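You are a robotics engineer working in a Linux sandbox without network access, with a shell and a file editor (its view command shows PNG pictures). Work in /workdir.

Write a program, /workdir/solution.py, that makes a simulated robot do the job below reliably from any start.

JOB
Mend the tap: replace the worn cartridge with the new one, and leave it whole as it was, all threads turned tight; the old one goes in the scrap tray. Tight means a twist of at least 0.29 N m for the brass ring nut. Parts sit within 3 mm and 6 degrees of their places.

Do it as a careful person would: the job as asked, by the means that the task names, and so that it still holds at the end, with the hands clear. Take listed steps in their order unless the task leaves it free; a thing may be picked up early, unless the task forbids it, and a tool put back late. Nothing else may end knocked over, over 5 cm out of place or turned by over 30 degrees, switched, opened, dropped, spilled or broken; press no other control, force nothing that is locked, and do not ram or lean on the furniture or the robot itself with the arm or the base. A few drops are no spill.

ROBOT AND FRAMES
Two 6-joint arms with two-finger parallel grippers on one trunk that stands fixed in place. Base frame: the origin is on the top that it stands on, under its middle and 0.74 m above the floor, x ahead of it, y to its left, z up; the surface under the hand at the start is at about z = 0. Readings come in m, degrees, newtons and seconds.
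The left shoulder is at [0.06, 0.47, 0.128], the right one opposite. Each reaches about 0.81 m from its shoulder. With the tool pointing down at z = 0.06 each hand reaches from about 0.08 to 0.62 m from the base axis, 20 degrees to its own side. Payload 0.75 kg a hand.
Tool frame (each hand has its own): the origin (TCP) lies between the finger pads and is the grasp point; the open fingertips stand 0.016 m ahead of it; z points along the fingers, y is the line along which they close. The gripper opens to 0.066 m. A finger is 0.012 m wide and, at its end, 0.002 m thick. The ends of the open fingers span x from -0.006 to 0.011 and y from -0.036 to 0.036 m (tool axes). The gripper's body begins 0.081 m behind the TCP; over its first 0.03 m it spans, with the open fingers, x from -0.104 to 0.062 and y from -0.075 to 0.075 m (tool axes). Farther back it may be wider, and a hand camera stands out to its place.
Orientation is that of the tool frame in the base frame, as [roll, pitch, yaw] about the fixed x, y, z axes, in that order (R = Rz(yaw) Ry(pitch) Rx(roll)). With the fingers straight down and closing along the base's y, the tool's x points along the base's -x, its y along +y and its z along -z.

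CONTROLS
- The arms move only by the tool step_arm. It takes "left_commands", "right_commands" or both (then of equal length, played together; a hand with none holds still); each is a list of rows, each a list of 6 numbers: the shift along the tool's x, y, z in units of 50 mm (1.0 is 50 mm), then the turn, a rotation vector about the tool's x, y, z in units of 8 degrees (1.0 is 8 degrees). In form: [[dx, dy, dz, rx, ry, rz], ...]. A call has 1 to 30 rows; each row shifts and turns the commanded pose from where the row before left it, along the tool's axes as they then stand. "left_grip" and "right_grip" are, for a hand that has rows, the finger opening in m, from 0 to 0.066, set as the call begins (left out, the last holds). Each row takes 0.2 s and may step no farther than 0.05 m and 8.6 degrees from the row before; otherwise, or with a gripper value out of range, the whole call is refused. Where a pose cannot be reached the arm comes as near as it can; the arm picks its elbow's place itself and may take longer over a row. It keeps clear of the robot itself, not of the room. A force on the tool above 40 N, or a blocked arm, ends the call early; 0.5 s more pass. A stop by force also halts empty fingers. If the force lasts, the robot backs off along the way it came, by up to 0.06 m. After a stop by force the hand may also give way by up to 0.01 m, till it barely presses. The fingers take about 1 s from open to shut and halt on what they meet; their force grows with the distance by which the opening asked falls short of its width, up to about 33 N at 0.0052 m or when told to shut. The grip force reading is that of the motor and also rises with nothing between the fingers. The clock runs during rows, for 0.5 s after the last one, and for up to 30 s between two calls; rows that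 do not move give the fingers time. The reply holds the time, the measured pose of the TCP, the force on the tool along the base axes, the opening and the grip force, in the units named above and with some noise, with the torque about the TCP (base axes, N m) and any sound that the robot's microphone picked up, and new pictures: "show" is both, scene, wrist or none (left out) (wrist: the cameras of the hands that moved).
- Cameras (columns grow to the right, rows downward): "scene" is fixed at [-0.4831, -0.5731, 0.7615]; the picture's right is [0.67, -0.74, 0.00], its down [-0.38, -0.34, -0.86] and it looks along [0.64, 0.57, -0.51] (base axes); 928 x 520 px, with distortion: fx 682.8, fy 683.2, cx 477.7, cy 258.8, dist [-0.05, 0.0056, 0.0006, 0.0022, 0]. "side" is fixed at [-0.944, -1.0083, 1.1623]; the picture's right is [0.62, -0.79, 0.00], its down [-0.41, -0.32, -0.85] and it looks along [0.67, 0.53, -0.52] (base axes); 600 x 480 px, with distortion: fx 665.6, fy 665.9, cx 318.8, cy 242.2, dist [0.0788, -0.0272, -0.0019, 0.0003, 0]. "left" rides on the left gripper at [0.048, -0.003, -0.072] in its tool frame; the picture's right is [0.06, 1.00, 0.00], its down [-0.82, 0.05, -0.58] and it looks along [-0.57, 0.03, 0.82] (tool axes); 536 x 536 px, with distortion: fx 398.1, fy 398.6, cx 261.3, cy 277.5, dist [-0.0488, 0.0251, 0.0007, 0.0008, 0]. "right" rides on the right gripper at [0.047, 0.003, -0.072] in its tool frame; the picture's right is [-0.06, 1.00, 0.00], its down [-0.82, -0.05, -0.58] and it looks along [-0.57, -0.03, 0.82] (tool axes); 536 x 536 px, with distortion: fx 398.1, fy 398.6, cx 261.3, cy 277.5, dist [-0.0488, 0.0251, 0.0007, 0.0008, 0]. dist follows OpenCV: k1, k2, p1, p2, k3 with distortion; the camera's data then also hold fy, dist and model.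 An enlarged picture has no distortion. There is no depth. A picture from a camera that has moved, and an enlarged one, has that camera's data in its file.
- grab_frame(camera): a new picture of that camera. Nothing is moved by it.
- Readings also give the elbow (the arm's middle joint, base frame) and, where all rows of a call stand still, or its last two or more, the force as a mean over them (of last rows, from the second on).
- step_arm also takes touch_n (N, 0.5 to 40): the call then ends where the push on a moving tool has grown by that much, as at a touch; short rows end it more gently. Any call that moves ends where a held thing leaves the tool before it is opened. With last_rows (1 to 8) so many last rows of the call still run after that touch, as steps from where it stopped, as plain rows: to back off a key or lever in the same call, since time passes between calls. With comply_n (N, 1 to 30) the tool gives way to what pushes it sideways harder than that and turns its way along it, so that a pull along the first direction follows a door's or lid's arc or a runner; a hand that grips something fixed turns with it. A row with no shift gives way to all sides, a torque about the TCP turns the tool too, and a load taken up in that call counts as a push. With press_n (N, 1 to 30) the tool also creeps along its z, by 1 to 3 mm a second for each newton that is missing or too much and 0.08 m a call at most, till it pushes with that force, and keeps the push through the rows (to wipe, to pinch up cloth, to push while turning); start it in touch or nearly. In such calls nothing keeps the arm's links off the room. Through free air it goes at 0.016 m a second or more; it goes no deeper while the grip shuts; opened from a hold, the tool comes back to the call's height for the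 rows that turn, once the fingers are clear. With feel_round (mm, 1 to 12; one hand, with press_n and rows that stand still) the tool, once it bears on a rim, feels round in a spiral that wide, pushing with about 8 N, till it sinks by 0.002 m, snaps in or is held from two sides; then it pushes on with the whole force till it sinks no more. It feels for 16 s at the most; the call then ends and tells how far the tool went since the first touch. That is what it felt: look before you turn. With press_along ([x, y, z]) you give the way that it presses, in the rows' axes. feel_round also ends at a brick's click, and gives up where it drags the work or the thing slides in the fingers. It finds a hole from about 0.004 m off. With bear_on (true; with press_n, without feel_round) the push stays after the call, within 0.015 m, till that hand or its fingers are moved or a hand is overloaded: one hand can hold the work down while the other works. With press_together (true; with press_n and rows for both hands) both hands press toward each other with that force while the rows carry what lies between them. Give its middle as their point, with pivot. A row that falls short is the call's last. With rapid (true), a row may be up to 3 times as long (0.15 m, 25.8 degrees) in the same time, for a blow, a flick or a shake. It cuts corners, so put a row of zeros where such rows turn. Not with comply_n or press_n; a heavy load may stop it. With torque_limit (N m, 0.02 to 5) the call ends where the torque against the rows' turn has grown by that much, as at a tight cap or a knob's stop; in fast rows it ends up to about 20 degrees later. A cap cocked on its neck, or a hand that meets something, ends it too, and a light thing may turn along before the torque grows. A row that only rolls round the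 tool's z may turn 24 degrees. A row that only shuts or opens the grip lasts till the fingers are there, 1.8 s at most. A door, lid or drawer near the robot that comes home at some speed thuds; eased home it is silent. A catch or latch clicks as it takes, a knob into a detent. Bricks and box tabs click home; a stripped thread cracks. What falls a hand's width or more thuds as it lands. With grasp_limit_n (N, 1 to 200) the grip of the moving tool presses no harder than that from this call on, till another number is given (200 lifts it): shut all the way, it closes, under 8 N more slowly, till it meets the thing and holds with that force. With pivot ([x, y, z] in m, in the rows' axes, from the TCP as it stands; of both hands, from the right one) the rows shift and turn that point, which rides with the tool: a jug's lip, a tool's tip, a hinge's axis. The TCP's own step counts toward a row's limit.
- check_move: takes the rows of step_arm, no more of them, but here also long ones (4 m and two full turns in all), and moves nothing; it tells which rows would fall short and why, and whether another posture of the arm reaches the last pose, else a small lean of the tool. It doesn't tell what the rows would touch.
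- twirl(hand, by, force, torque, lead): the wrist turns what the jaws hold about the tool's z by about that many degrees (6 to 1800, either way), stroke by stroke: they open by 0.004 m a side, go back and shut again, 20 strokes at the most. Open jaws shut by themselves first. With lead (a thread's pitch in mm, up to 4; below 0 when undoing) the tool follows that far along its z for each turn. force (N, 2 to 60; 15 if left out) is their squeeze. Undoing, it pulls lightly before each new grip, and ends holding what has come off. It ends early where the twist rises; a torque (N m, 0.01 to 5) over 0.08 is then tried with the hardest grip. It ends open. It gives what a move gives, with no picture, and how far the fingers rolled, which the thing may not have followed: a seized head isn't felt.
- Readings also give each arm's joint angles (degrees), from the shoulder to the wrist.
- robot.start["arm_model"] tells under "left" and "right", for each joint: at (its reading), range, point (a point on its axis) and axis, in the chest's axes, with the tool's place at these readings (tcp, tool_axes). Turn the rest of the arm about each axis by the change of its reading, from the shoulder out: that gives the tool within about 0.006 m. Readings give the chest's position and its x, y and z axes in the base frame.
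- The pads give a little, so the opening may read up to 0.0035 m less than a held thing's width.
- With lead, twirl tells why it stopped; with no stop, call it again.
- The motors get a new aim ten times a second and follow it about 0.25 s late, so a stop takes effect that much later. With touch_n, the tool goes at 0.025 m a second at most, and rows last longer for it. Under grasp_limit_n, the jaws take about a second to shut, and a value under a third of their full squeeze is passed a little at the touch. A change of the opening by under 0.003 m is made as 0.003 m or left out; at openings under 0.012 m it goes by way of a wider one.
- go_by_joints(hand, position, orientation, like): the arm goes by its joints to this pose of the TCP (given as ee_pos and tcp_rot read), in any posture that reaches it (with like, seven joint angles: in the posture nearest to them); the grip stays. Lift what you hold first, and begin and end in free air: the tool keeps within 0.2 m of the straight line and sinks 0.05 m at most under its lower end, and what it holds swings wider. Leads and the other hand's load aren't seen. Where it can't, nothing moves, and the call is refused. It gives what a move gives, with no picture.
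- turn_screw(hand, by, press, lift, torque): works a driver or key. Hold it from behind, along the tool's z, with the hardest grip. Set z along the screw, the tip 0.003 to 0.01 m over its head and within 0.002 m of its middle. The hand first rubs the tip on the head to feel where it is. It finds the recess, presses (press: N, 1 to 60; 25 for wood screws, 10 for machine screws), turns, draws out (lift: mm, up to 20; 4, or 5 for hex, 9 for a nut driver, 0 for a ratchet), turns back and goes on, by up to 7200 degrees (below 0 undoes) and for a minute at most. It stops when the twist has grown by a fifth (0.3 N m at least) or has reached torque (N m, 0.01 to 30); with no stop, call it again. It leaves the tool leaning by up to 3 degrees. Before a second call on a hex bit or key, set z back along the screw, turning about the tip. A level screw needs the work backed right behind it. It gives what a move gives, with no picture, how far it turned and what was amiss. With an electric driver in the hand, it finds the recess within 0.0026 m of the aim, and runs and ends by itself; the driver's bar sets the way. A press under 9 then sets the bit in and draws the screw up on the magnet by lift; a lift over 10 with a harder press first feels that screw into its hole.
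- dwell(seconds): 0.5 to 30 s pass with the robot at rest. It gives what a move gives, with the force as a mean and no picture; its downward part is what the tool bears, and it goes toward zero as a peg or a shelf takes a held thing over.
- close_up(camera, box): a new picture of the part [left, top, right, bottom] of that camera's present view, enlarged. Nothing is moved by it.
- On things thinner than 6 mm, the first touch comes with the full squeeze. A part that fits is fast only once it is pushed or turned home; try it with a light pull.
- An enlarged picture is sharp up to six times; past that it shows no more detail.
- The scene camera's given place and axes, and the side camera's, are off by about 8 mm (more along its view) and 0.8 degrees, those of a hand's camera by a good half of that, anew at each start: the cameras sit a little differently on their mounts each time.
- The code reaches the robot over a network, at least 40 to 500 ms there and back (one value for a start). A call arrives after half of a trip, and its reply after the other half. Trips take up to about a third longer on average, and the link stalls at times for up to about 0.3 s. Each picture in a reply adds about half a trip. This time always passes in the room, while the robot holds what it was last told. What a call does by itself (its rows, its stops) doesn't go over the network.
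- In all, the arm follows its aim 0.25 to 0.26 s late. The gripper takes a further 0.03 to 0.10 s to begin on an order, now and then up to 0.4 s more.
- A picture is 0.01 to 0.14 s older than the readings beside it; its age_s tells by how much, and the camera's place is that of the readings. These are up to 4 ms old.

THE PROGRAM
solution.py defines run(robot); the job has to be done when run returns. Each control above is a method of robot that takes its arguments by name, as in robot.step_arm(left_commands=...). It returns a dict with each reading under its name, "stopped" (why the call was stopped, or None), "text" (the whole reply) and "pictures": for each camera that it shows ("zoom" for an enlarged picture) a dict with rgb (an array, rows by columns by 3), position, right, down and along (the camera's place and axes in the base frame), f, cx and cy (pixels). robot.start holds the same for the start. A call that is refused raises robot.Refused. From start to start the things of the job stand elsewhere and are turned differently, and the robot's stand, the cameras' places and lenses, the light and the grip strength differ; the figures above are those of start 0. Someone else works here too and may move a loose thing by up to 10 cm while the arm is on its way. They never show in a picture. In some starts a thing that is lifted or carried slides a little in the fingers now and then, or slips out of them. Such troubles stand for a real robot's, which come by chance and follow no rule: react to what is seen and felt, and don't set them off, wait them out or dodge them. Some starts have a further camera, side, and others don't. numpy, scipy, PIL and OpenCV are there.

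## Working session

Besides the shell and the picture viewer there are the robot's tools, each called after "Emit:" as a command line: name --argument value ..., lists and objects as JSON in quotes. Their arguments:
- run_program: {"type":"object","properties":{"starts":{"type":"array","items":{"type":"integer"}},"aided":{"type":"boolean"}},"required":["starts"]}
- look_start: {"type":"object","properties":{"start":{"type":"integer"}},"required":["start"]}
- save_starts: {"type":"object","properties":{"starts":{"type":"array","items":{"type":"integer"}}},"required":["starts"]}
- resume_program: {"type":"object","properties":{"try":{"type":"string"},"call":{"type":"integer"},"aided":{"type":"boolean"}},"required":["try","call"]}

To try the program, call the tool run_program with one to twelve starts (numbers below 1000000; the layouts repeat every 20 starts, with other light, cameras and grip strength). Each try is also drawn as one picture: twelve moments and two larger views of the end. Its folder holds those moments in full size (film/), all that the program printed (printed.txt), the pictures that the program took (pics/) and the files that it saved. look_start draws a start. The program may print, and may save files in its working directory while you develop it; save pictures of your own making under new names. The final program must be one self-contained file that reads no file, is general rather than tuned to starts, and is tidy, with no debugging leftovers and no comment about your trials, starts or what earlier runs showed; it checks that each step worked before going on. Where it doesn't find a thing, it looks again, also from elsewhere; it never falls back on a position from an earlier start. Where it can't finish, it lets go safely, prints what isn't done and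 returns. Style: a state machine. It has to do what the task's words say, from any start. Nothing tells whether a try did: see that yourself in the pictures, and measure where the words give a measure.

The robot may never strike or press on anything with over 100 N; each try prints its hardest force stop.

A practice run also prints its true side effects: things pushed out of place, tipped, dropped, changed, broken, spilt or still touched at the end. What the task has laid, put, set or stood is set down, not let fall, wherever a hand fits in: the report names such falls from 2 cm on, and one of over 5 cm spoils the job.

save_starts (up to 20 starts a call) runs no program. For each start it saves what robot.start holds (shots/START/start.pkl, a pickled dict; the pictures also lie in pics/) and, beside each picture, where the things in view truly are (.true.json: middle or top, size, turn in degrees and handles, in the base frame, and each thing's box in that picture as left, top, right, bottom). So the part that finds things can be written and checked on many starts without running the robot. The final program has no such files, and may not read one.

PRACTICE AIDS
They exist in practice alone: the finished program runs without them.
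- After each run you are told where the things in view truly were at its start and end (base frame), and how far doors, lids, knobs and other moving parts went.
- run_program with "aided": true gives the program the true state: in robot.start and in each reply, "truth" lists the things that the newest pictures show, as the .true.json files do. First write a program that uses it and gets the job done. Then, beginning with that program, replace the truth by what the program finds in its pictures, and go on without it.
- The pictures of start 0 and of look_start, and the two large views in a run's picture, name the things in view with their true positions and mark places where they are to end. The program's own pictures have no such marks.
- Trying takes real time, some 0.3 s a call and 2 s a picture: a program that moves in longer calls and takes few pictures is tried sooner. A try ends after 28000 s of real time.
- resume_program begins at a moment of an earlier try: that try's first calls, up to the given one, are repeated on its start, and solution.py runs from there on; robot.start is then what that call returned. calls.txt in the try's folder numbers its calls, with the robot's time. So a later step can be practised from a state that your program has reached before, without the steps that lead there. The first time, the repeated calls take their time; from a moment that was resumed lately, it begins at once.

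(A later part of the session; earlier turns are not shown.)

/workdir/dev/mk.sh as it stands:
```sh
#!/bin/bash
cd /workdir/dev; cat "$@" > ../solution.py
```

View /tmp/a.png

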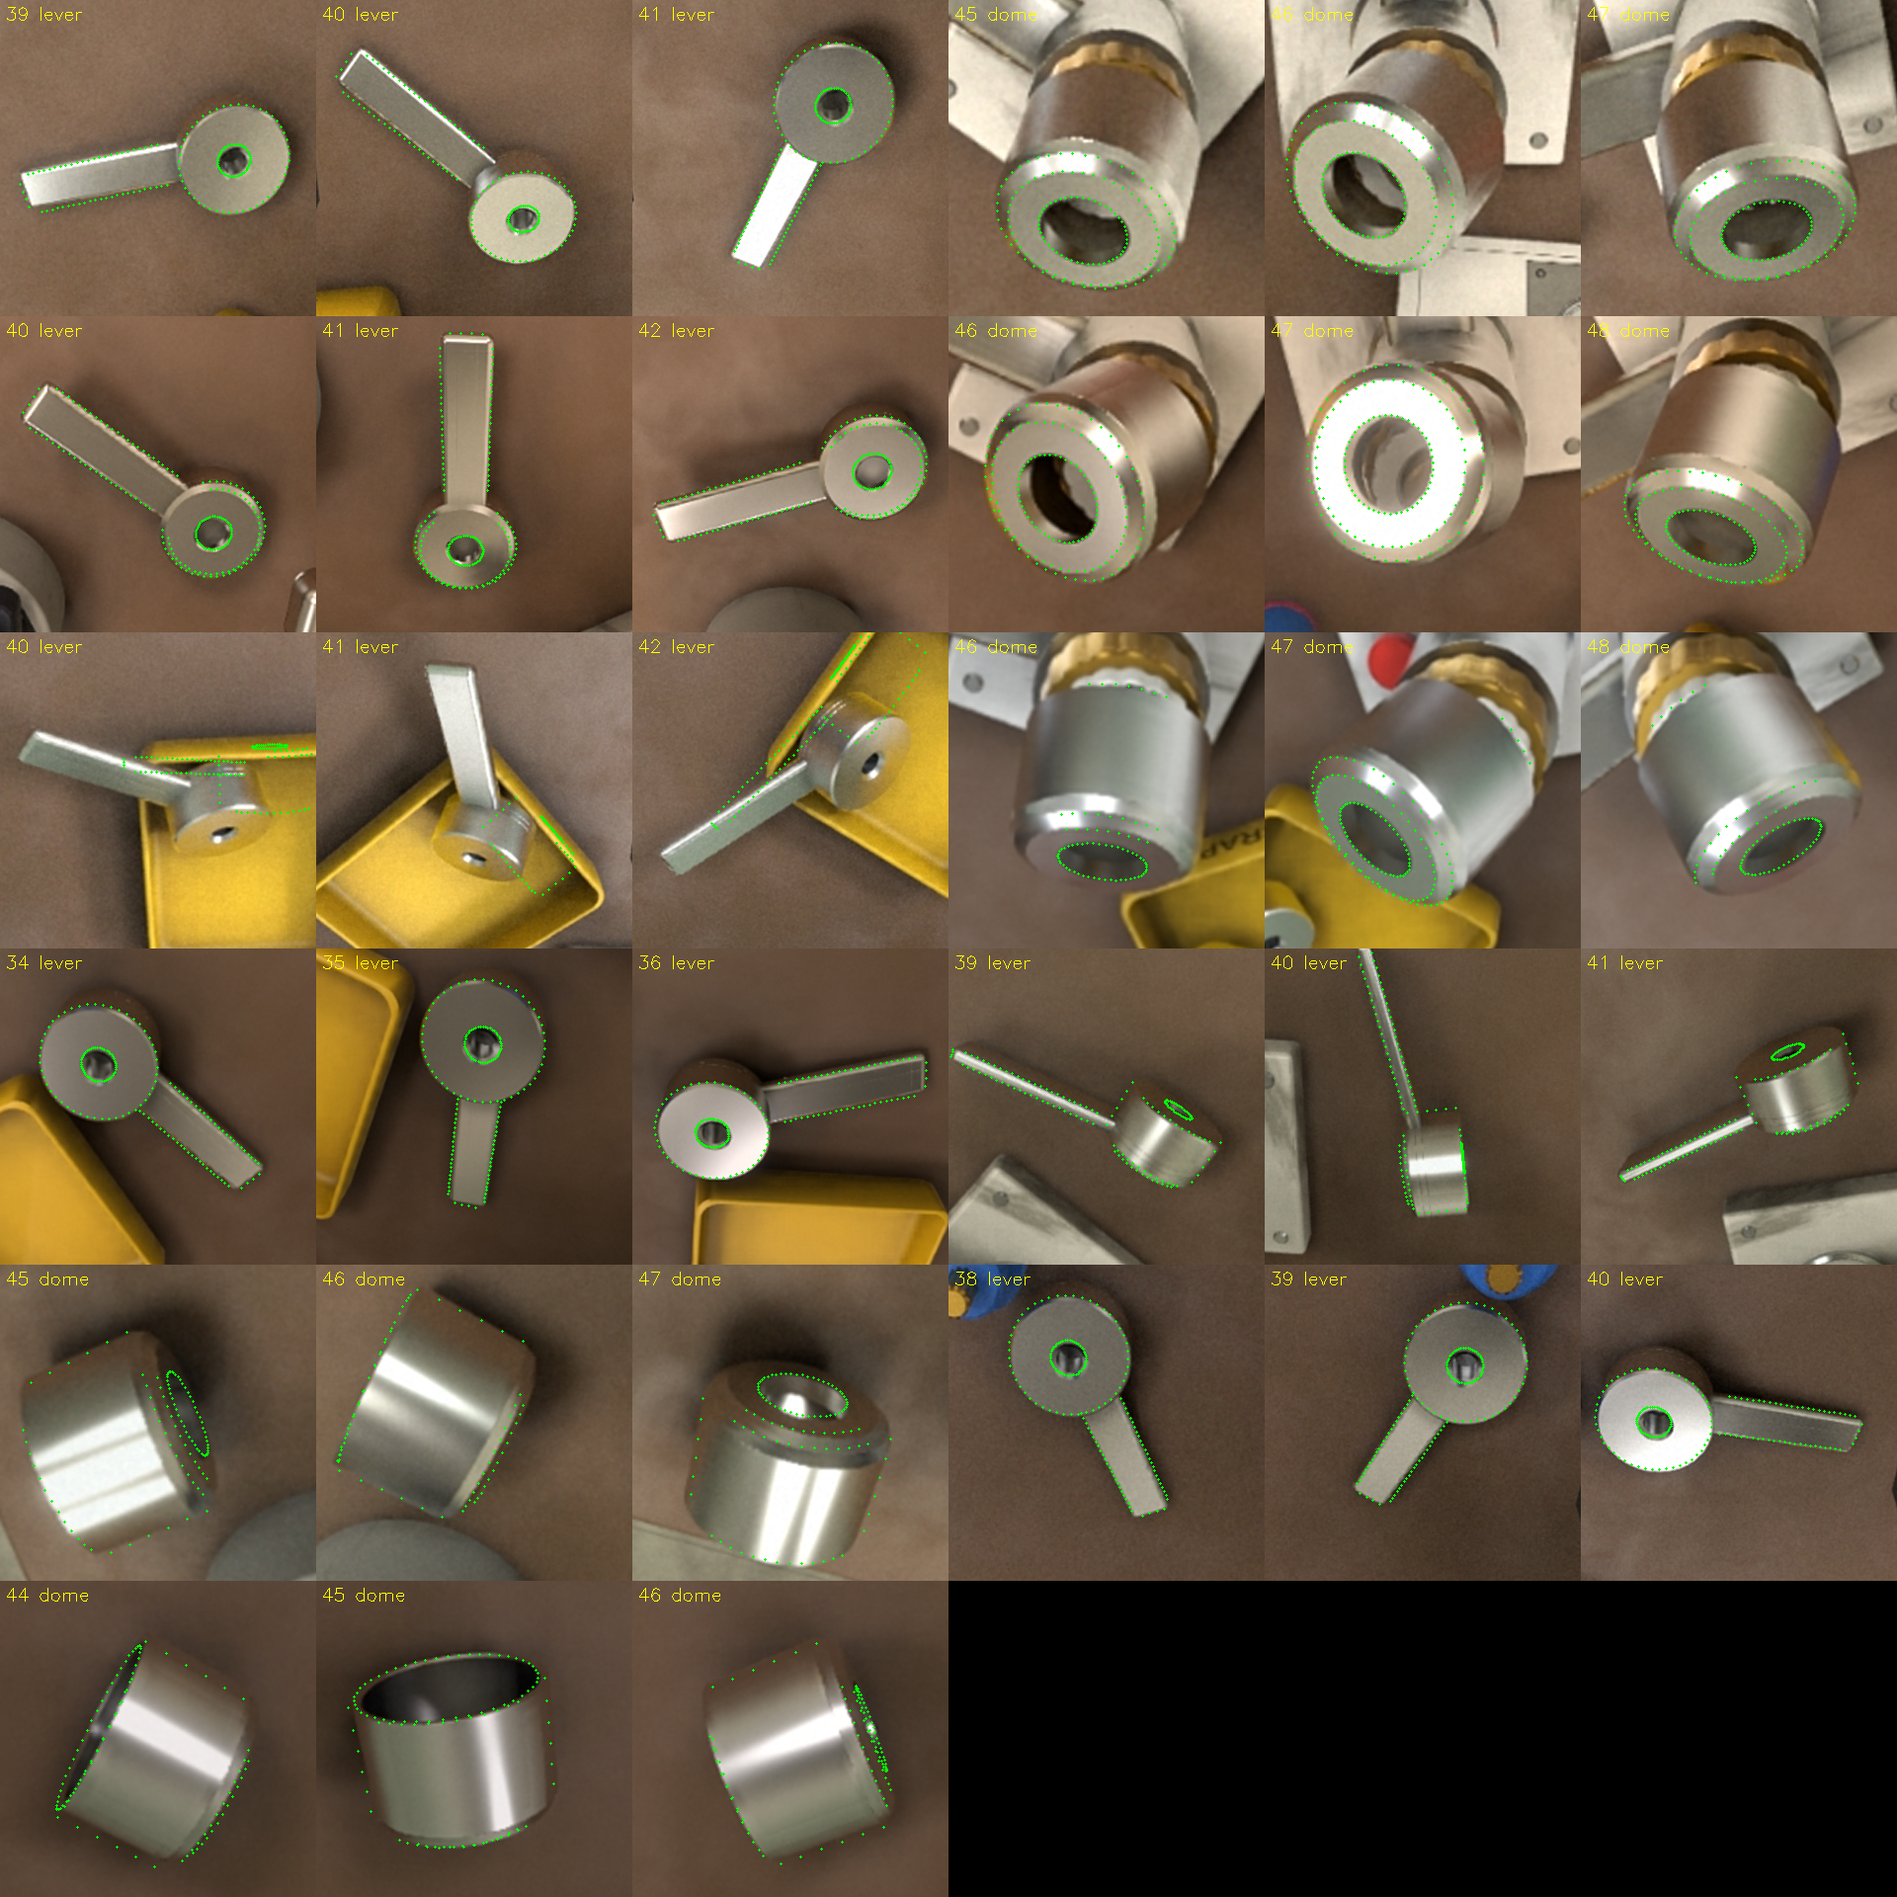

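```bash
cd /workdir; ls; ls src dev; wc -l src/*.py; cat src/mk.sh; cat src/a_geo.py
```

```text
__pycache__
dev
keep
pics
runs
shots
solution.py
src
start0
dev:
a3.py
chk.py
crop.py
dr.py
e1.py
e10.py
e11.py
e12.py
e2.py
e3.py
e4.py
e5.py
e6.py
e7.py
e8.py
e9.py
ed.py
f1.py
f2.py
f3.py
fitparts.py
g1.py
g2.py
hand.py
k0.py
m1_geo.py
m2_arm.py
m3_cam.py
m4_fit.py
m5_cal.py
m6_shapes.py
m6_tap.py
mem.py
mk.sh
mont.py
scan.py
scan2.py
sheet.py
show.py
st8.py
sum.sh
t1.py
t10.py
t2.py
t3.py
tg.py
tl.py
tloc.py
v0.py
x_drop.py
xl2.py
xlib.py

src:
a_geo.py
b_cam.py
c_arm.py
d_shapes.py
e_survey.py
f_room.py
g_plan.py
h_scout.py
j_job.py
mk.sh
z_dev.py
   157 src/a_geo.py
   319 src/b_cam.py
   287 src/c_arm.py
   309 src/d_shapes.py
    73 src/e_survey.py
   156 src/f_room.py
   144 src/g_plan.py
   180 src/h_scout.py
   504 src/j_job.py
   102 src/z_dev.py
  2231 total
#!/bin/bash
cd /workdir/src; cat [a-y]_*.py > ../solution.py; [ "$1" = final ] || cat z_dev.py >> ../solution.py; python3 -m py_compile ../solution.py; wc -l ../solution.py
"""Mend the tap: strip it, scrap the worn cartridge, fit the new one and build it up again.

Each arm is calibrated against the tap with its hand camera. Things are located by fitting their outlines to the
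pictures, contacts are made by feel, and a state machine (`Mender`) strings the steps together.
"""

from collections import Counter
from contextlib import suppress
from functools import lru_cache
from itertools import islice
from typing import NamedTuple

import cv2
import numpy as np
from scipy.optimize import least_squares
from scipy.spatial import ConvexHull
from scipy.spatial.transform import Rotation

DEG = np.pi / 180
UP = np.array([0.0, 0.0, 1.0])


class Trouble(Exception):
    """A step did not work."""


# ---------------------------------------------------------------- poses (4 x 4 matrices)

def unit(v):
    return v / (np.linalg.norm(v, axis=-1, keepdims=True) + 1e-15)


def norm(v):
    return float(np.linalg.norm(v))


def turn(rotvec):
    return Rotation.from_rotvec(rotvec).as_matrix()


def turn_of(matrix):
    return Rotation.from_matrix(matrix).as_rotvec()


def wrap(angle):
    return (angle + np.pi) % (2 * np.pi) - np.pi


def frame(position=(0, 0, 0), axes=None):
    pose = np.eye(4)
    pose[:3, 3] = position
    if axes is not None:
        pose[:3, :3] = axes
    return pose


def inverse(pose):
    return frame(-pose[:3, :3].T @ pose[:3, 3], pose[:3, :3].T)


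def apply(pose, points):
    return np.asarray(points) @ pose[:3, :3].T + pose[:3, 3]


def nudge(step):
    """The pose of a shift step[:3] and a rotation vector step[3:]."""
    return frame(step[:3], turn(step[3:]))


def step_of(pose):
    return np.r_[pose[:3, 3], turn_of(pose[:3, :3])]


def raised(pose, height):
    return frame(UP * height) @ pose


def backed(tool, distance):
    return tool @ frame(-UP * distance)


def at_height(pose, height):
    return raised(pose, height - pose[2, 3])


def upright(position, yaw=0.0):
    return frame(position, turn(UP * yaw))


def yaw_of(pose):
    return np.arctan2(pose[1, 0], pose[0, 0])


def apart(one, other):
    """The level distance between two poses."""
    return norm(one[:2, 3] - other[:2, 3])


def hand_down(position, heading, lean=0.0):
    """Tool pose with the camera looking toward `heading`, the fingers leaning that way by `lean`."""
    return frame(position, turn(UP * heading) @ turn([0, np.pi - lean, 0]))


def heading_of(tool):
    return np.arctan2(-tool[0, 1], tool[1, 1])


def toward(heading):
    return np.array([np.cos(heading), np.sin(heading), 0.0])


def lean_of(pose):
    return np.arccos(min(1.0, abs(pose[2, 2])))


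def tilt_of(pose):
    return np.arccos(np.clip(pose[2, 2], -1, 1))


def between(start, end, share):
    swing = turn_of(end[:3, :3] @ start[:3, :3].T)
    return frame(start[:3, 3] + share * (end[:3, 3] - start[:3, 3]), turn(swing * share) @ start[:3, :3])


def rigid(matrix):
    left, _, right = np.linalg.svd(matrix)
    return left @ right


def jacobian(function, point, steps):
    base = function(point)
    return np.array([(function(point + step) - base) / norm(step) for step in np.diag(steps)]).T


def grid(*ranges):
    return np.stack(np.meshgrid(*ranges, indexing="ij"), -1).reshape(-1, len(ranges))


def span(reach, stride):
    """Evenly spaced values from -reach to reach, with 0 among them."""
    count = int(np.ceil(reach / stride - 1e-6))
    return np.linspace(-reach, reach, 2 * count + 1)


def nudges(x=(0,), y=(0,), z=(0,), roll=(0,), pitch=(0,), yaw=(0,)):
    """The poses of all combinations of the given shifts and turns."""
    steps = grid(x, y, z, roll, pitch, yaw).astype(float)
    poses = np.tile(np.eye(4), (len(steps), 1, 1))
    poses[:, :3, 3], poses[:, :3, :3] = steps[:, :3], turn(steps[:, 3:])
    return poses


def spread_of(shift, angle):
    """The covariance of a nudge."""
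    return np.diag(np.r_[np.broadcast_to(shift, 3), np.broadcast_to(angle, 3)] ** 2)
```

```bash
cd /workdir; cat src/b_cam.py
```

```text
# ---------------------------------------------------------------- pictures

# How an edge shows: the colour weights that fall from inside to outside; ANY is any change of colour.
PALE, RED, BLUE, YELLOW, DARK, ANY = range(6)
CONTRAST = np.array([[0, 0, 1], [1, -1, 0], [-0.7, 0, 0.7], [0.5, 0.3, -0.8], [-1, 0, 0], [0, 0, 0]])


class View:
    """A picture and the pose of its camera (x right, y down, z along)."""

    def __init__(self, picture):
        axes = rigid(np.array([picture["right"], picture["down"], picture["along"]], float).T)
        self.pose = frame(picture["position"], axes)
        self.focal = np.array([picture["f"], picture.get("fy", picture["f"])], float)
        self.centre = np.array([picture["cx"], picture["cy"]], float)
        self.dist = np.array(picture.get("dist", np.zeros(5)), float)
        self.rgb = np.asarray(picture["rgb"]).astype(np.float32)
        self.size = np.array(self.rgb.shape[1::-1])
        self.hidden = np.zeros(self.rgb.shape[:2], np.float32)

    @lru_cache(maxsize=8)
    def blurred(self, width):
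        return cv2.GaussianBlur(self.rgb, (0, 0), width)

    def project(self, points):
        """Pixels of points given in the camera's own frame."""
        flat = points[..., :2] / np.maximum(points[..., 2:], 1e-3)
        x, y = flat[..., 0], flat[..., 1]
        k1, k2, p1, p2, k3 = self.dist
        r2 = np.minimum(x * x + y * y, 2.0)
        bulge = 1 + r2 * (k1 + r2 * (k2 + r2 * k3))
        bent = [x * bulge + 2 * p1 * x * y + p2 * (r2 + 2 * x * x), y * bulge + p1 * (r2 + 2 * y * y) + 2 * p2 * x * y]
        return np.stack(bent, -1) * self.focal + self.centre

    def pixels(self, points):
        return self.project(apply(inverse(self.pose), points))

    def scale(self, point):
        """Pixels per metre at a point of the base frame."""
        return self.focal[0] / max(apply(inverse(self.pose), point)[2], 0.03)

    def on_level(self, pixel, height):
        """The point at that height which shows at the pixel."""
        matrix = np.array([[self.focal[0], 0, self.centre[0]], [0, self.focal[1], self.centre[1]], [0, 0, 1]])
        flat = cv2.undistortPoints(np.array(pixel, float).reshape(1, 1, 2), matrix, self.dist).ravel()
        ray, eye = self.pose[:3, :3] @ np.r_[flat, 1], self.pose[:3, 3]
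        return eye + ray * (height - eye[2]) / min(ray[2], -1e-3)

    @staticmethod
    def sample(image, pixels):
        rows = np.clip(pixels, -9, 9999).reshape(-1, pixels.shape[-2], 2).astype(np.float32)
        values = cv2.remap(image, rows[..., 0], rows[..., 1], cv2.INTER_LINEAR, borderMode=cv2.BORDER_REPLICATE)
        return values.reshape(pixels.shape[:-1] + image.shape[2:])

    def shows(self, pixels, margin=3):
        inside = ((pixels > margin) & (pixels < self.size - 1 - margin)).all(-1)
        return inside & (self.sample(self.hidden, pixels) < 0.5)

    def hide(self, points, margin=0.0):
        """Rule out the part of the picture that a body with these corner points covers."""
        points = points[apply(inverse(self.pose), points)[:, 2] > 0.01]
        if len(points) > 2:
            corners = cv2.convexHull(np.round(self.pixels(points)).astype(np.int32))
            cv2.fillConvexPoly(self.hidden, corners, 1.0)
            cv2.polylines(self.hidden, [corners], True, 1.0, 1 + int(2 * margin * self.scale(points.mean(0))))

    def across(self, pixels, normals, reach):
        """Colours along each normal in half-pixel steps, smoothed along the edge."""
        steps = np.arange(-reach, reach + 0.01, 0.5)
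        lines = pixels[:, None] + steps[None, :, None] * normals[:, None]
        along = normals[:, None, ::-1] * [1, -1]
        return steps, sum(self.sample(self.rgb, lines + k * along) for k in (-1.5, -0.5, 0.5, 1.5)) / 4

    def coloured(self, colour):
        r, g, b = self.blurred(0.8).transpose(2, 0, 1)
        return {RED: r - np.maximum(g, b) > 0.5 * (r + 20), BLUE: b - r > 0.35 * (b + 20),
                YELLOW: (np.minimum(r, g) - b > 0.55 * (g + 20)) & (g > 0.55 * r)}[colour]

    def against(self, points):
        """Two masks: what has the tint seen at most of these points, and what has another and is not dark."""
        pixels = self.pixels(points)[:, None]
        pixels = pixels[self.shows(pixels)[:, 0]]
        if len(pixels) < 150:
            return np.zeros((2, *self.hidden.shape), bool)
        colours = self.blurred(1.0) + 5
        usual, light = np.median(self.sample(colours, pixels)[:, 0], 0), colours.sum(-1)
        alike = np.linalg.norm(colours / light[..., None] - usual / usual.sum(), axis=-1) < 0.05
        return alike, ~alike & (light > 0.6 * usual.sum()) & (self.hidden < 0.5)

    def blobs(self, mask, height, width):
        """Points at that height where a patch of the mask shows, about `width` across."""
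        _, _, stats, middles = cv2.connectedComponentsWithStats(mask.astype(np.uint8))
        points = [(self.on_level(middle, height), area) for middle, area in zip(middles[1:], stats[1:, 4]) if area > 15]
        return [point for point, area in points if 0.4 < np.sqrt(area) / (width * self.scale(point)) < 1.7]

    def buttons(self):
        return self.blobs(self.coloured(RED), BUTTON_TOP, 0.02)


# ---------------------------------------------------------------- outlines

class Edges:
    """Points on a model's edges, their outward normals and how each shows."""

    def __init__(self, points, normals, kinds):
        self.points, self.normals = points, normals
        self.kinds = np.broadcast_to(kinds, len(points))

    def __len__(self):
        return len(self.points)

    def __add__(self, other):
        return Edges(np.r_[self.points, other.points], np.r_[self.normals, other.normals],
                     np.r_[self.kinds, other.kinds])

    def only(self, keep):
        return Edges(self.points[keep], self.normals[keep], self.kinds[keep])

    def sparse(self):
        return self.only(slice(0, None, 2))

    def moved(self, pose):
        return Edges(apply(pose, self.points), self.normals @ pose[:3, :3].T, self.kinds)


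NO_EDGES = Edges(np.zeros((0, 3)), np.zeros((0, 3)), ANY)


def line_edges(eye, start, end, outward, count, kind, rounding=0.0):
    start, end = np.array(start, float), np.array(end, float)
    normal = unit(np.cross(end - start, eye - start))
    normal *= np.sign(normal @ outward)
    points = start + np.linspace(0, 1, count)[:, None] * (end - start) + rounding * normal
    return Edges(points, np.tile(normal, (count, 1)), kind)


def circle_edges(eye, radius, height, kind, count=48):
    angles = np.arange(count) * 2 * np.pi / count
    outward = np.c_[np.cos(angles), np.sin(angles), 0 * angles]
    points = outward * radius + UP * height
    normals = unit(np.cross(np.cross(UP, outward), eye - points))
    return Edges(points, normals * np.sign((normals * outward).sum(1))[:, None], kind)


def flank_edges(eye, radius, bottom, top, kind, count=6):
    """The two straight outlines of an upright cylinder."""
    edges, distance = NO_EDGES, norm(eye[:2])
    if distance > 1.2 * radius:
        for side in (-1, 1):
            outward = toward(np.arctan2(eye[1], eye[0]) + side * np.arccos(radius / distance))
            edges += line_edges(eye, outward * radius + UP * bottom, outward * radius + UP * top, outward, count, kind)
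    return edges


def slab_edges(eye, size, corner, kind, rounding=0.002):
    """The outline of a slab on the table; `size` is its half length, half width and height."""
    edges = NO_EDGES
    for axis, side in ((0, 1), (0, -1), (1, 1), (1, -1)):
        outward, along = side * np.eye(3)[axis], np.eye(3)[1 - axis] * (size[1 - axis] - corner)
        beyond = eye @ outward > size[axis]
        middle = outward * (size[axis] - rounding) + UP * (rounding if beyond else size[2] - rounding)
        edges += line_edges(eye, middle - along, middle + along, outward, 28, kind, rounding)
        if eye @ outward > size[axis] + 0.25 * eye[2]:
            crease = outward * (size[axis] - 0.0006) + UP * (size[2] - 0.0006)
            edges += line_edges(eye, crease - along, crease + along, outward, 20, ANY)
    return edges


def behind_cylinder(points, eye, radius, bottom, top):
    ray = eye - points
    a = (ray[:, :2] ** 2).sum(1) + 1e-12
    b = (points[:, :2] * ray[:, :2]).sum(1)
    room = b * b - a * ((points[:, :2] ** 2).sum(1) - radius ** 2)
    root = np.sqrt(np.maximum(room, 0))
    ends = (np.array([[bottom], [top]]) - points[:, 2]) / (ray[:, 2] + 1e-12)
    first = np.maximum(np.maximum((-b - root) / a, ends.min(0)), 0)
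    last = np.minimum(np.minimum((-b + root) / a, ends.max(0)), 1)
    return (room > 0) & (last > first)


def behind_box(points, eye, low, high):
    ends = (np.array([low, high])[:, None] - points) / (eye - points + 1e-12)
    return np.minimum(ends.max(0).min(1), 1) > np.maximum(ends.min(0).max(1), 0)


def contrast(inner, outer, kinds):
    """How strongly edges of these kinds show between two colours; the edges run along the last axis but one."""
    change = inner - outer
    strength = np.where(kinds == ANY, np.linalg.norm(change, axis=-1) / 1.7, (change * CONTRAST[kinds]).sum(-1))
    return strength / ((inner + outer).mean(-1) / 2 + 40)


def nearest_edges(view, edges, reach):
    """Where each edge point (camera frame) is seen: the strongest step within reach, nearer ones preferred."""
    pixels = view.project(edges.points)
    normals = unit(view.project(edges.points + 1e-4 * edges.normals) - pixels)
    steps, colours = view.across(pixels, normals, reach + 1)
    steps, strength = steps[1:-1], contrast(colours[:, :-2], colours[:, 2:], edges.kinds[:, None])
    middle = strength[:, 1:-1]
    peaks = (middle >= strength[:, :-2]) & (middle > strength[:, 2:])
    merit = np.where(peaks, np.minimum(middle, 0.25), 0) * np.exp(-(steps[1:-1] / reach) ** 2)
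    best, rows = merit.argmax(1) + 1, np.arange(len(pixels))
    a, b, c = (strength[rows, best + k] for k in (-1, 0, 1))
    offsets = steps[best] + 0.25 * np.clip((a - c) / (a - 2 * b + c - 1e-9), -1, 1)
    weights = np.clip((b - 0.02) / 0.08, 0, 1) * (merit.max(1) > 0)
    return pixels + offsets[:, None] * normals, normals, weights


def sweep(view, edges, poses, stride, least=1.0):
    """How well the edges show (up to 1) at each of many poses that lie about `stride` metres apart.

    Edges out of sight do not count against a pose while the share `least` of them is in sight.
    """
    if len(edges) < 8:
        return np.zeros(len(poses))
    if len(poses) > 900:
        return np.concatenate([sweep(view, edges, half, stride, least) for half in np.array_split(poses, 2)])
    gap = float(np.clip(round(0.8 * stride * view.scale(poses[len(poses) // 2, :3, 3])), 1.5, 24))
    poses = inverse(view.pose) @ poses
    swings = poses[:, :3, :3].transpose(0, 2, 1)
    points = edges.points @ swings + poses[:, None, :3, 3]
    pixels = view.project(points)
    normals = unit(view.project(points + 1e-4 * edges.normals @ swings) - pixels)
    inner, outer = (view.sample(view.blurred(gap / 2), pixels + side * gap * normals) for side in (-1, 1))
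    strength, shown = np.clip(contrast(inner, outer, edges.kinds) / 0.3, -0.7, 1), view.shows(pixels)
    return (strength * shown).sum(1) / np.maximum(shown.sum(1), least * len(edges))


def search(view, outline, centres, moves, stride, least=1.0):
    """The best score and pose among all `moves` of all `centres`."""
    best = (-1.0, centres[0])
    for centre in centres:
        edges = outline(apply(inverse(centre), view.pose[:3, 3]))
        scores = sweep(view, edges.sparse(), centre @ moves, stride, least)
        if scores.max() > best[0]:
            best = (scores.max(), centre @ moves[scores.argmax()])
    return best


class Fit:
    """A model's pose, fitted to a picture's edges under a Gaussian prior.

    `outline(eye)` gives the model's visible edges; `spread` is the prior's covariance for a nudge of `expected`.
    `share` tells how much of the outline the picture bears out, to within the model's own `roughness`.
    """

    NOISE = 0.6

    def __init__(self, view, outline, expected, spread, start=None, reaches=(5, 3, 2.5), roughness=0.0):
        whiten = np.linalg.cholesky(np.linalg.inv(spread)).T
        step = np.zeros(6) if start is None else step_of(inverse(expected) @ start)
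        prior = inverse(view.pose) @ expected
        self.knowledge, self.share = np.zeros((6, 6)), 0.0
        for reach in reaches:
            pose = prior @ nudge(step)
            edges = outline(inverse(pose)[:3, 3])
            if len(edges):
                edges = edges.only(view.shows(view.project(apply(pose, edges.points))))
            if len(edges) < 16:
                self.share = 0.0
                break
            seen, normals, weights = nearest_edges(view, edges.moved(pose), reach)

            def misses(trial):
                return ((view.project(apply(prior @ nudge(trial), edges.points)) - seen) * normals).sum(1)

            rates = jacobian(misses, step, [1e-5] * 6)
            for scale in (reach / 2, reach / 3, reach / 4, reach / 5):
                miss = misses(step)
                trust = weights / (1 + (miss / scale) ** 2) ** 2 / max(self.NOISE, scale) ** 2
                self.knowledge = rates.T @ (rates * trust[:, None])
                step = step - np.linalg.solve(self.knowledge + whiten.T @ whiten,
                                              rates.T @ (miss * trust) + whiten.T @ whiten @ step)
            close = abs(misses(step)) < max(0.8, roughness * view.scale(expected[:3, 3]))
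            self.share = (close & (weights > 0.25)).mean()
        self.pose = expected @ nudge(step)


# ---------------------------------------------------------------- the fingers, in the tool frame

TIP = 0.016
PAD = np.array([0.003, 0, 0.011])       # the middle of the pads' ends
MIRRORS = (np.array([1, -1, 1]), np.array([1, 1, 1]))


def finger_lines(width):
    """One finger's three outlines as (start, end, outward); the other finger is its mirror image."""
    y = width / 2 - 0.0002
    back, back_way = np.array([-0.0023, y, TIP]), np.array([-0.371, 0.1047, -1])
    flank, flank_way = np.array([0.00766, y + 0.0018, TIP]), np.array([0.197, 0.4446, -1])
    return ((back + 0.002 * back_way, back + 0.04 * back_way, [-0.3, -1, 0]),
            ([-0.0008, y, TIP], [0.0076, y + 0.0002, TIP + 0.0003], [0, -1, 0.3]),
            (flank + 0.001 * flank_way, flank + 0.014 * flank_way, [1, 0.3, 1]))


def hide_fingers(view, mount, width):
    for mirror in MIRRORS:
        (back, low, _), _, (flank, high, _) = finger_lines(width)
        corners = np.array([back + 1.6 * (low - back), [-0.0026, width / 2, TIP], [0.0094, width / 2, TIP],
                            [0.0094, width / 2 + 0.002, TIP], flank + 3 * (high - flank)])
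        pixels = view.project(apply(inverse(mount), corners * mirror))
        aside = pixels[-1, 0] + 400 * mirror[1]
        polygon = np.r_[pixels, [[aside, pixels[-1, 1]], [aside, 2000], [pixels[0, 0], 2000]]]
        cv2.fillPoly(view.hidden, [np.round(polygon).astype(np.int32)], 1.0)
    view.hidden = cv2.dilate(view.hidden, np.ones((9, 9), np.uint8))


def find_mount(view, tool, width):
    """The camera's true pose in the tool frame, from the fingers' outlines; None where they are not made out."""
    def outline(eye):
        return sum((line_edges(eye, start * mirror, end * mirror, outward * mirror, count, DARK) for mirror in MIRRORS
                    for (start, end, outward), count in zip(finger_lines(width), (16, 8, 12))), NO_EDGES)

    shifts = span(0.015, 0.001)
    _, start = search(view, outline, [tool], nudges(shifts, shifts, shifts), 0.001)
    fit = Fit(view, outline, tool, spread_of(0.006, 0.3 * DEG), start, reaches=(6, 4, 2.5, 2))
    return inverse(fit.pose) @ view.pose if fit.share > 0.7 else None
```

```bash
cd /workdir; cat src/c_arm.py
```

```text
# ---------------------------------------------------------------- arms

JOINTS = [0, 1, 3, 4, 5, 6]
STICTION = np.array([0.10, 0.58, 0.38, 0.15, 0.22, 0.12]) * DEG   # half width of each joint's dead band
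STIFFNESS = np.array([100.0, 250.0, 280.0, 150.0, 250.0, 10.6])   # N m / rad
LINK_MASSES = (0.8, 0.65, 0.7)
OPEN = 0.066
STILL = [0.0] * 6
NO_POINTS = np.zeros((0, 3))

# Spread of what is calibrated per arm: six joint offsets and three joint compliances.
ARM_SPREAD = np.r_[np.array([1, 2, 3, 3, 3, 7]) * DEG, np.array([0.3, 0.6, 1.5]) * DEG]


class Chain:
    """Kinematics of one arm."""

    def __init__(self, start, hand):
        model = start["arm_model"][hand]
        chest = frame(start["chest position"], rigid(np.array(start["chest axes"]).T))
        self.home = np.array(model["at"])[JOINTS] * DEG
        self.limits = np.array(model["range"])[JOINTS] * DEG
        self.points = apply(chest, np.array(model["point"])[JOINTS])
        self.axes = unit(np.array(model["axis"])[JOINTS] @ chest[:3, :3].T)
        self.tool = chest @ frame(model["tcp"], rigid(np.array(model["tool_axes"]).T))
        self.sense = -np.sign(self.axes[0, 2])      # the two arms are mirror images
        self.shoulder = self.points[1]
        self.hand_length = norm(self.tool[:3, 3] - self.points[4])
        self.length = norm(self.points[2] - self.points[1]) + norm(self.points[4] - self.points[2])

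    def links(self, q):
        pose, points, axes = np.eye(4), [], []
        for point, axis, swing in zip(self.points, self.axes, turn(self.axes * (q - self.home)[:, None])):
            points.append(apply(pose, point))
            axes.append(pose[:3, :3] @ axis)
            pose = pose @ frame(point - swing @ point, swing)
        return pose @ self.tool, np.array(points), np.array(axes)

    def pose(self, q):
        return self.links(q)[0]

    def rates(self, q):
        pose, points, axes = self.links(q)
        return np.r_[np.cross(axes, pose[:3, 3] - points).T, axes.T]

    def joints(self, target, q):
        for _ in range(30):
            pose = self.pose(q)
            miss = np.r_[target[:3, 3] - pose[:3, 3], turn_of(target[:3, :3] @ pose[:3, :3].T)]
            if norm(miss) < 1e-5:
                break
            rates = self.rates(q)
            step = np.linalg.solve(rates.T @ rates + 1e-5 * np.eye(6), rates.T @ miss)
            q = q + step / max(1.0, norm(step) / 0.4)
        return q

    def weight(self, q):
        """Gravity's torque on each joint."""
        pose, points, axes = self.links(q)
        middles = (0.3 * points[1] + 0.7 * points[2], (points[2] + points[4]) / 2, (points[4] + pose[:3, 3]) / 2)
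        torque = np.zeros(6)
        for last, mass, middle in zip((1, 2, 4), LINK_MASSES, middles):
            share = (axes * np.cross(middle - points, -9.81 * mass * UP)).sum(1)
            torque[:last + 1] += share[:last + 1]
        return torque

    def wrist(self, tool):
        """Where the wrist is, from the shoulder."""
        return tool[:3, 3] - self.hand_length * tool[:3, 2] - self.shoulder

    def stretch(self, tool):
        return norm(self.wrist(tool)) / self.length

    def bearing(self, point):
        return np.arctan2(point[1] - self.shoulder[1], point[0] - self.shoulder[0])

    def roll(self, tool):
        """About the angle of the last joint."""
        return wrap(heading_of(tool) - self.bearing(tool[:3, 3]))

    def posture(self, tool):
        """Rough joint angles for the pose, with the elbow up."""
        return np.array([-self.sense * self.bearing(tool[:3, 3]), 0.3, 1.3, 0, 1.5, self.sense * self.roll(tool)])

    def forearm(self, tool):
        """Points under the forearm."""
        wrist = self.wrist(tool)
        bend = self.length / 2 * np.sqrt(max(1 - self.stretch(tool) ** 2, 0))
        elbow = wrist / 2 + bend * unit(UP - unit(wrist) * unit(wrist)[2])
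        return self.shoulder - 0.04 * UP + np.linspace(wrist, elbow, 10)

    def drawn_in(self, tool):
        """The pose, shifted level toward the shoulder as far as is needed to reach it."""
        wrist = self.wrist(tool)
        excess = norm(wrist[:2]) - np.sqrt(max((0.95 * self.length) ** 2 - wrist[2] ** 2, 0.01))
        return frame(-unit(wrist * [1, 1, 0]) * max(excess, 0)) @ tool

    def course(self, stops, stride):
        """Poses from stop to stop, swinging round the shoulder and rolling the way that the last joint can."""
        def split(tool):
            bearing, roll = self.bearing(tool[:3, 3]), self.roll(tool)
            return np.array([bearing, roll]), inverse(upright(self.shoulder, bearing)) @ tool @ upright(0, roll)

        poses = []
        for (first, start), (last, end) in zip(map(split, stops), map(split, stops[1:])):
            gap, (swing, spin) = step_of(inverse(start) @ end), last - first
            length = np.hypot(norm(gap[:3]), swing * max(start[0, 3], end[0, 3]))
            count = int(max(length / stride, (norm(gap[3:]) + abs(swing + spin)) / (7.5 * DEG))) + 1
            for share in np.arange(1, count + 1) / count:
                bearing, roll = first + share * (last - first)
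                poses.append(upright(self.shoulder, bearing) @ between(start, end, share) @ upright(0, -roll))
        return poses


class Arm:
    """One arm with its camera, driven in the true frame: its readings are corrected by the calibration."""

    def __init__(self, robot, hand):
        self.robot, self.hand = robot, hand
        self.chain = Chain(robot.start, hand)
        self.errors = np.zeros(len(ARM_SPREAD))
        self.heard, self.drag = "", None
        self.load = NO_POINTS       # corner points of what it holds, in the tool frame
        self.read(robot.start)
        self.mount = inverse(self.reading) @ View(robot.start["pictures"][hand]).pose
        self.found_mount = None
        self.aim = self.q.copy()
        self.droop = np.zeros(6)

    def read(self, reply):
        angles = np.array(reply[self.hand + "_tcp_rot"]) * DEG
        self.reading = frame(reply[self.hand + "_ee_pos"], Rotation.from_euler("xyz", angles).as_matrix())
        self.q = self.chain.joints(self.reading, np.array(reply[self.hand + "_joint angles"])[JOINTS] * DEG)
        self.width = reply[self.hand + "_width"]
        self.force = reply.get(self.hand + "_mean force", reply[self.hand + "_ft_force"])[2]
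        self.twist = reply[self.hand + "_torque"][2]
        self.heard += "".join(line for line in reply["text"].splitlines() if line.startswith("heard"))
        return reply

    def look(self):
        view = View(self.robot.grab_frame(camera=self.hand)["pictures"][self.hand])
        if self.found_mount is None:
            view.pose = self.mount
            self.found_mount = find_mount(view, np.eye(4), self.width)
            if self.found_mount is not None:
                self.mount = self.found_mount
        view.pose = self.pose @ self.mount
        hide_fingers(view, self.mount, self.width)
        return view

    @staticmethod
    def bend(errors, weight):
        return errors[:6] + np.r_[0, errors[6], errors[7], 0, errors[8], 0] * weight

    def pose_at(self, q):
        return self.chain.pose(q + self.bend(self.errors, self.chain.weight(q)))

    @property
    def pose(self):
        return self.pose_at(self.q)

    def joints_for(self, target, near):
        bend = self.bend(self.errors, self.chain.weight(near))
        true = self.chain.joints(target, near + bend)
        for _ in range(2):
            bend = self.bend(self.errors, self.chain.weight(true - bend))
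        return true - bend

    def reaches(self, tool):
        if self.chain.stretch(tool) > 0.97 or norm(self.chain.wrist(tool)[:2]) < 0.16:
            return False
        q = self.joints_for(tool, self.chain.posture(tool))
        return (abs(q - self.chain.limits.mean(1)) < np.diff(self.chain.limits).ravel() / 2 - 4 * DEG).all() \
            and abs(q[3]) < 70 * DEG and q[4] > 15 * DEG

    def neutral(self, q):
        """The aim at which no joint at q strains against its friction."""
        return q - self.chain.weight(q) * np.array([0, 0.18, 0.17, 0, 0, 0]) * DEG + self.droop

    def send(self, aims, grip=None, hold=0, **options):
        """Play joint aims as rows; says whether a torque limit ended them early."""
        rows, last = [], self.chain.pose(self.aim)
        for aim in aims:
            goal = self.chain.pose(aim)
            step = step_of(inverse(last) @ goal)
            count = int(max(norm(step[:3]) / 0.048, norm(step[3:]) / (8.4 * DEG))) + 1
            poses = [between(last, goal, i / count) for i in range(count + 1)]
            rows += [(step_of(inverse(a) @ b) / np.repeat([0.05, 8 * DEG], 3)).tolist()
                     for a, b in zip(poses, poses[1:])]
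            last = goal
        rows += [STILL] * hold
        if grip is not None:
            options[self.hand + "_grip"] = float(grip)
        for first in range(0, len(rows), 30):
            options[self.hand + "_commands"] = rows[first:first + 30]
            try:
                stopped = self.read(self.robot.step_arm(**options))["stopped"]
            except self.robot.Refused as refusal:
                raise Trouble(f"a move of the {self.hand} arm was refused: {refusal}") from None
            if stopped:
                self.forget_aim()
                if "torque_limit" in options:
                    return True
                raise Trouble(f"the {self.hand} arm was stopped: {stopped}")
        if len(aims):
            self.aim = aims[-1]
        return False

    def forget_aim(self):
        self.droop = np.zeros(6)
        self.aim = self.neutral(self.q)

    def move(self, *targets, stride=0.025, force=None, hold=1, **options):
        """Drive through the targets, leading each joint by its dead band.

        `force` is an upward force that the hand bears in a contact; the joints are aimed so that it does not bend
        the arm off its course. In free air, how far each joint droops is learnt instead.
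        """
        start, q, side, aims = self.q, self.q, np.zeros(6), []
        for pose in self.chain.course([self.pose, *targets], stride):
            before, q = q, self.joints_for(pose, q)
            side = np.clip(side + (q - before) / (0.12 * DEG), -1, 1)
            aims.append(self.neutral(q) + side * STICTION - (force or 0) * self.chain.rates(q)[2] / STIFFNESS)
        self.send(aims, hold=hold, **options)
        if force is not None:
            return
        self.drag, lag = None, self.aim - self.neutral(self.q)
        if abs(lag).max() > 4 * DEG:
            self.forget_aim()
        else:
            moved = (abs(self.q - start) > 0.15 * DEG) & (abs(side) > 0.9)
            self.droop += np.where(moved, 0.6 * (lag - side * STICTION), lag - np.clip(lag, -STICTION, STICTION))

    def settle(self, target, within=0.0006, ahead=0.0):
        """Correct, in free air, until the point `ahead` of the TCP is where it is at the target."""
        for _ in range(8):
            pose = self.pose
            gap = apply(pose, UP * ahead) - apply(target, UP * ahead)
            angle = norm(turn_of(target[:3, :3] @ pose[:3, :3].T))
            if norm(gap[:2]) < within and abs(gap[2]) < within + 0.0005 and angle < 0.6 * DEG:
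                return
            self.move(target, stride=0.01)
        if norm(gap) > within + 0.004:
            raise Trouble(f"the {self.hand} hand does not get to its place")

    def push(self, target, limit, sound=None, stride=0.003):
        """Feel straight up or down to the target; ends early at the sound, or held up by `limit` newtons.

        The first step down after free air tells how much of the force reading is the joints' own drag.
        Returns the distance left.
        """
        def left():
            return way * (target[2, 3] - self.pose[2, 3])

        way = np.sign(target[2, 3] - self.pose[2, 3])
        effort = 0.0 if self.drag is None else max(-way * self.force - self.drag, 0.0)
        for _ in range(int(2 * left() / stride) + 25):
            before = left()
            if before < 0.0006 or sound and sound in self.heard:
                break
            self.move(raised(target, -way * max(before - stride, -0.001)), force=-way * effort, hold=2)
            if self.drag is None:
                self.drag = min(self.force, 8.0) if way < 0 else 3.0
            resistance, stalled = max(-way * self.force - self.drag, 0.0), before - left() < 0.2 * stride
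            if stalled and max(resistance, effort) >= limit:
                break
            effort = min(max(resistance, effort + 1.0 if stalled else 0.0), limit)
        return left()

    def ease(self, target):
        """Take the strain off what the hand bears on, at its present height, and line up with the target."""
        for _ in range(2):
            self.move(at_height(target, self.pose[2, 3]), force=0.0)
        self.relax()

    def relax(self):
        self.send([self.neutral(self.q)])

    def spin(self, angle, pace, **options):
        """Turn the last joint alone, anticlockwise from above, by `pace` a row; says whether a torque limit ended it."""
        count, whole = int(np.ceil(abs(angle) / pace)), np.eye(6)[5] * self.chain.sense * angle
        return self.send([self.aim + whole * (i + 1) / count for i in range(count)], **options)

    def grip(self, opening):
        self.send([], grip=opening, hold=5)
```

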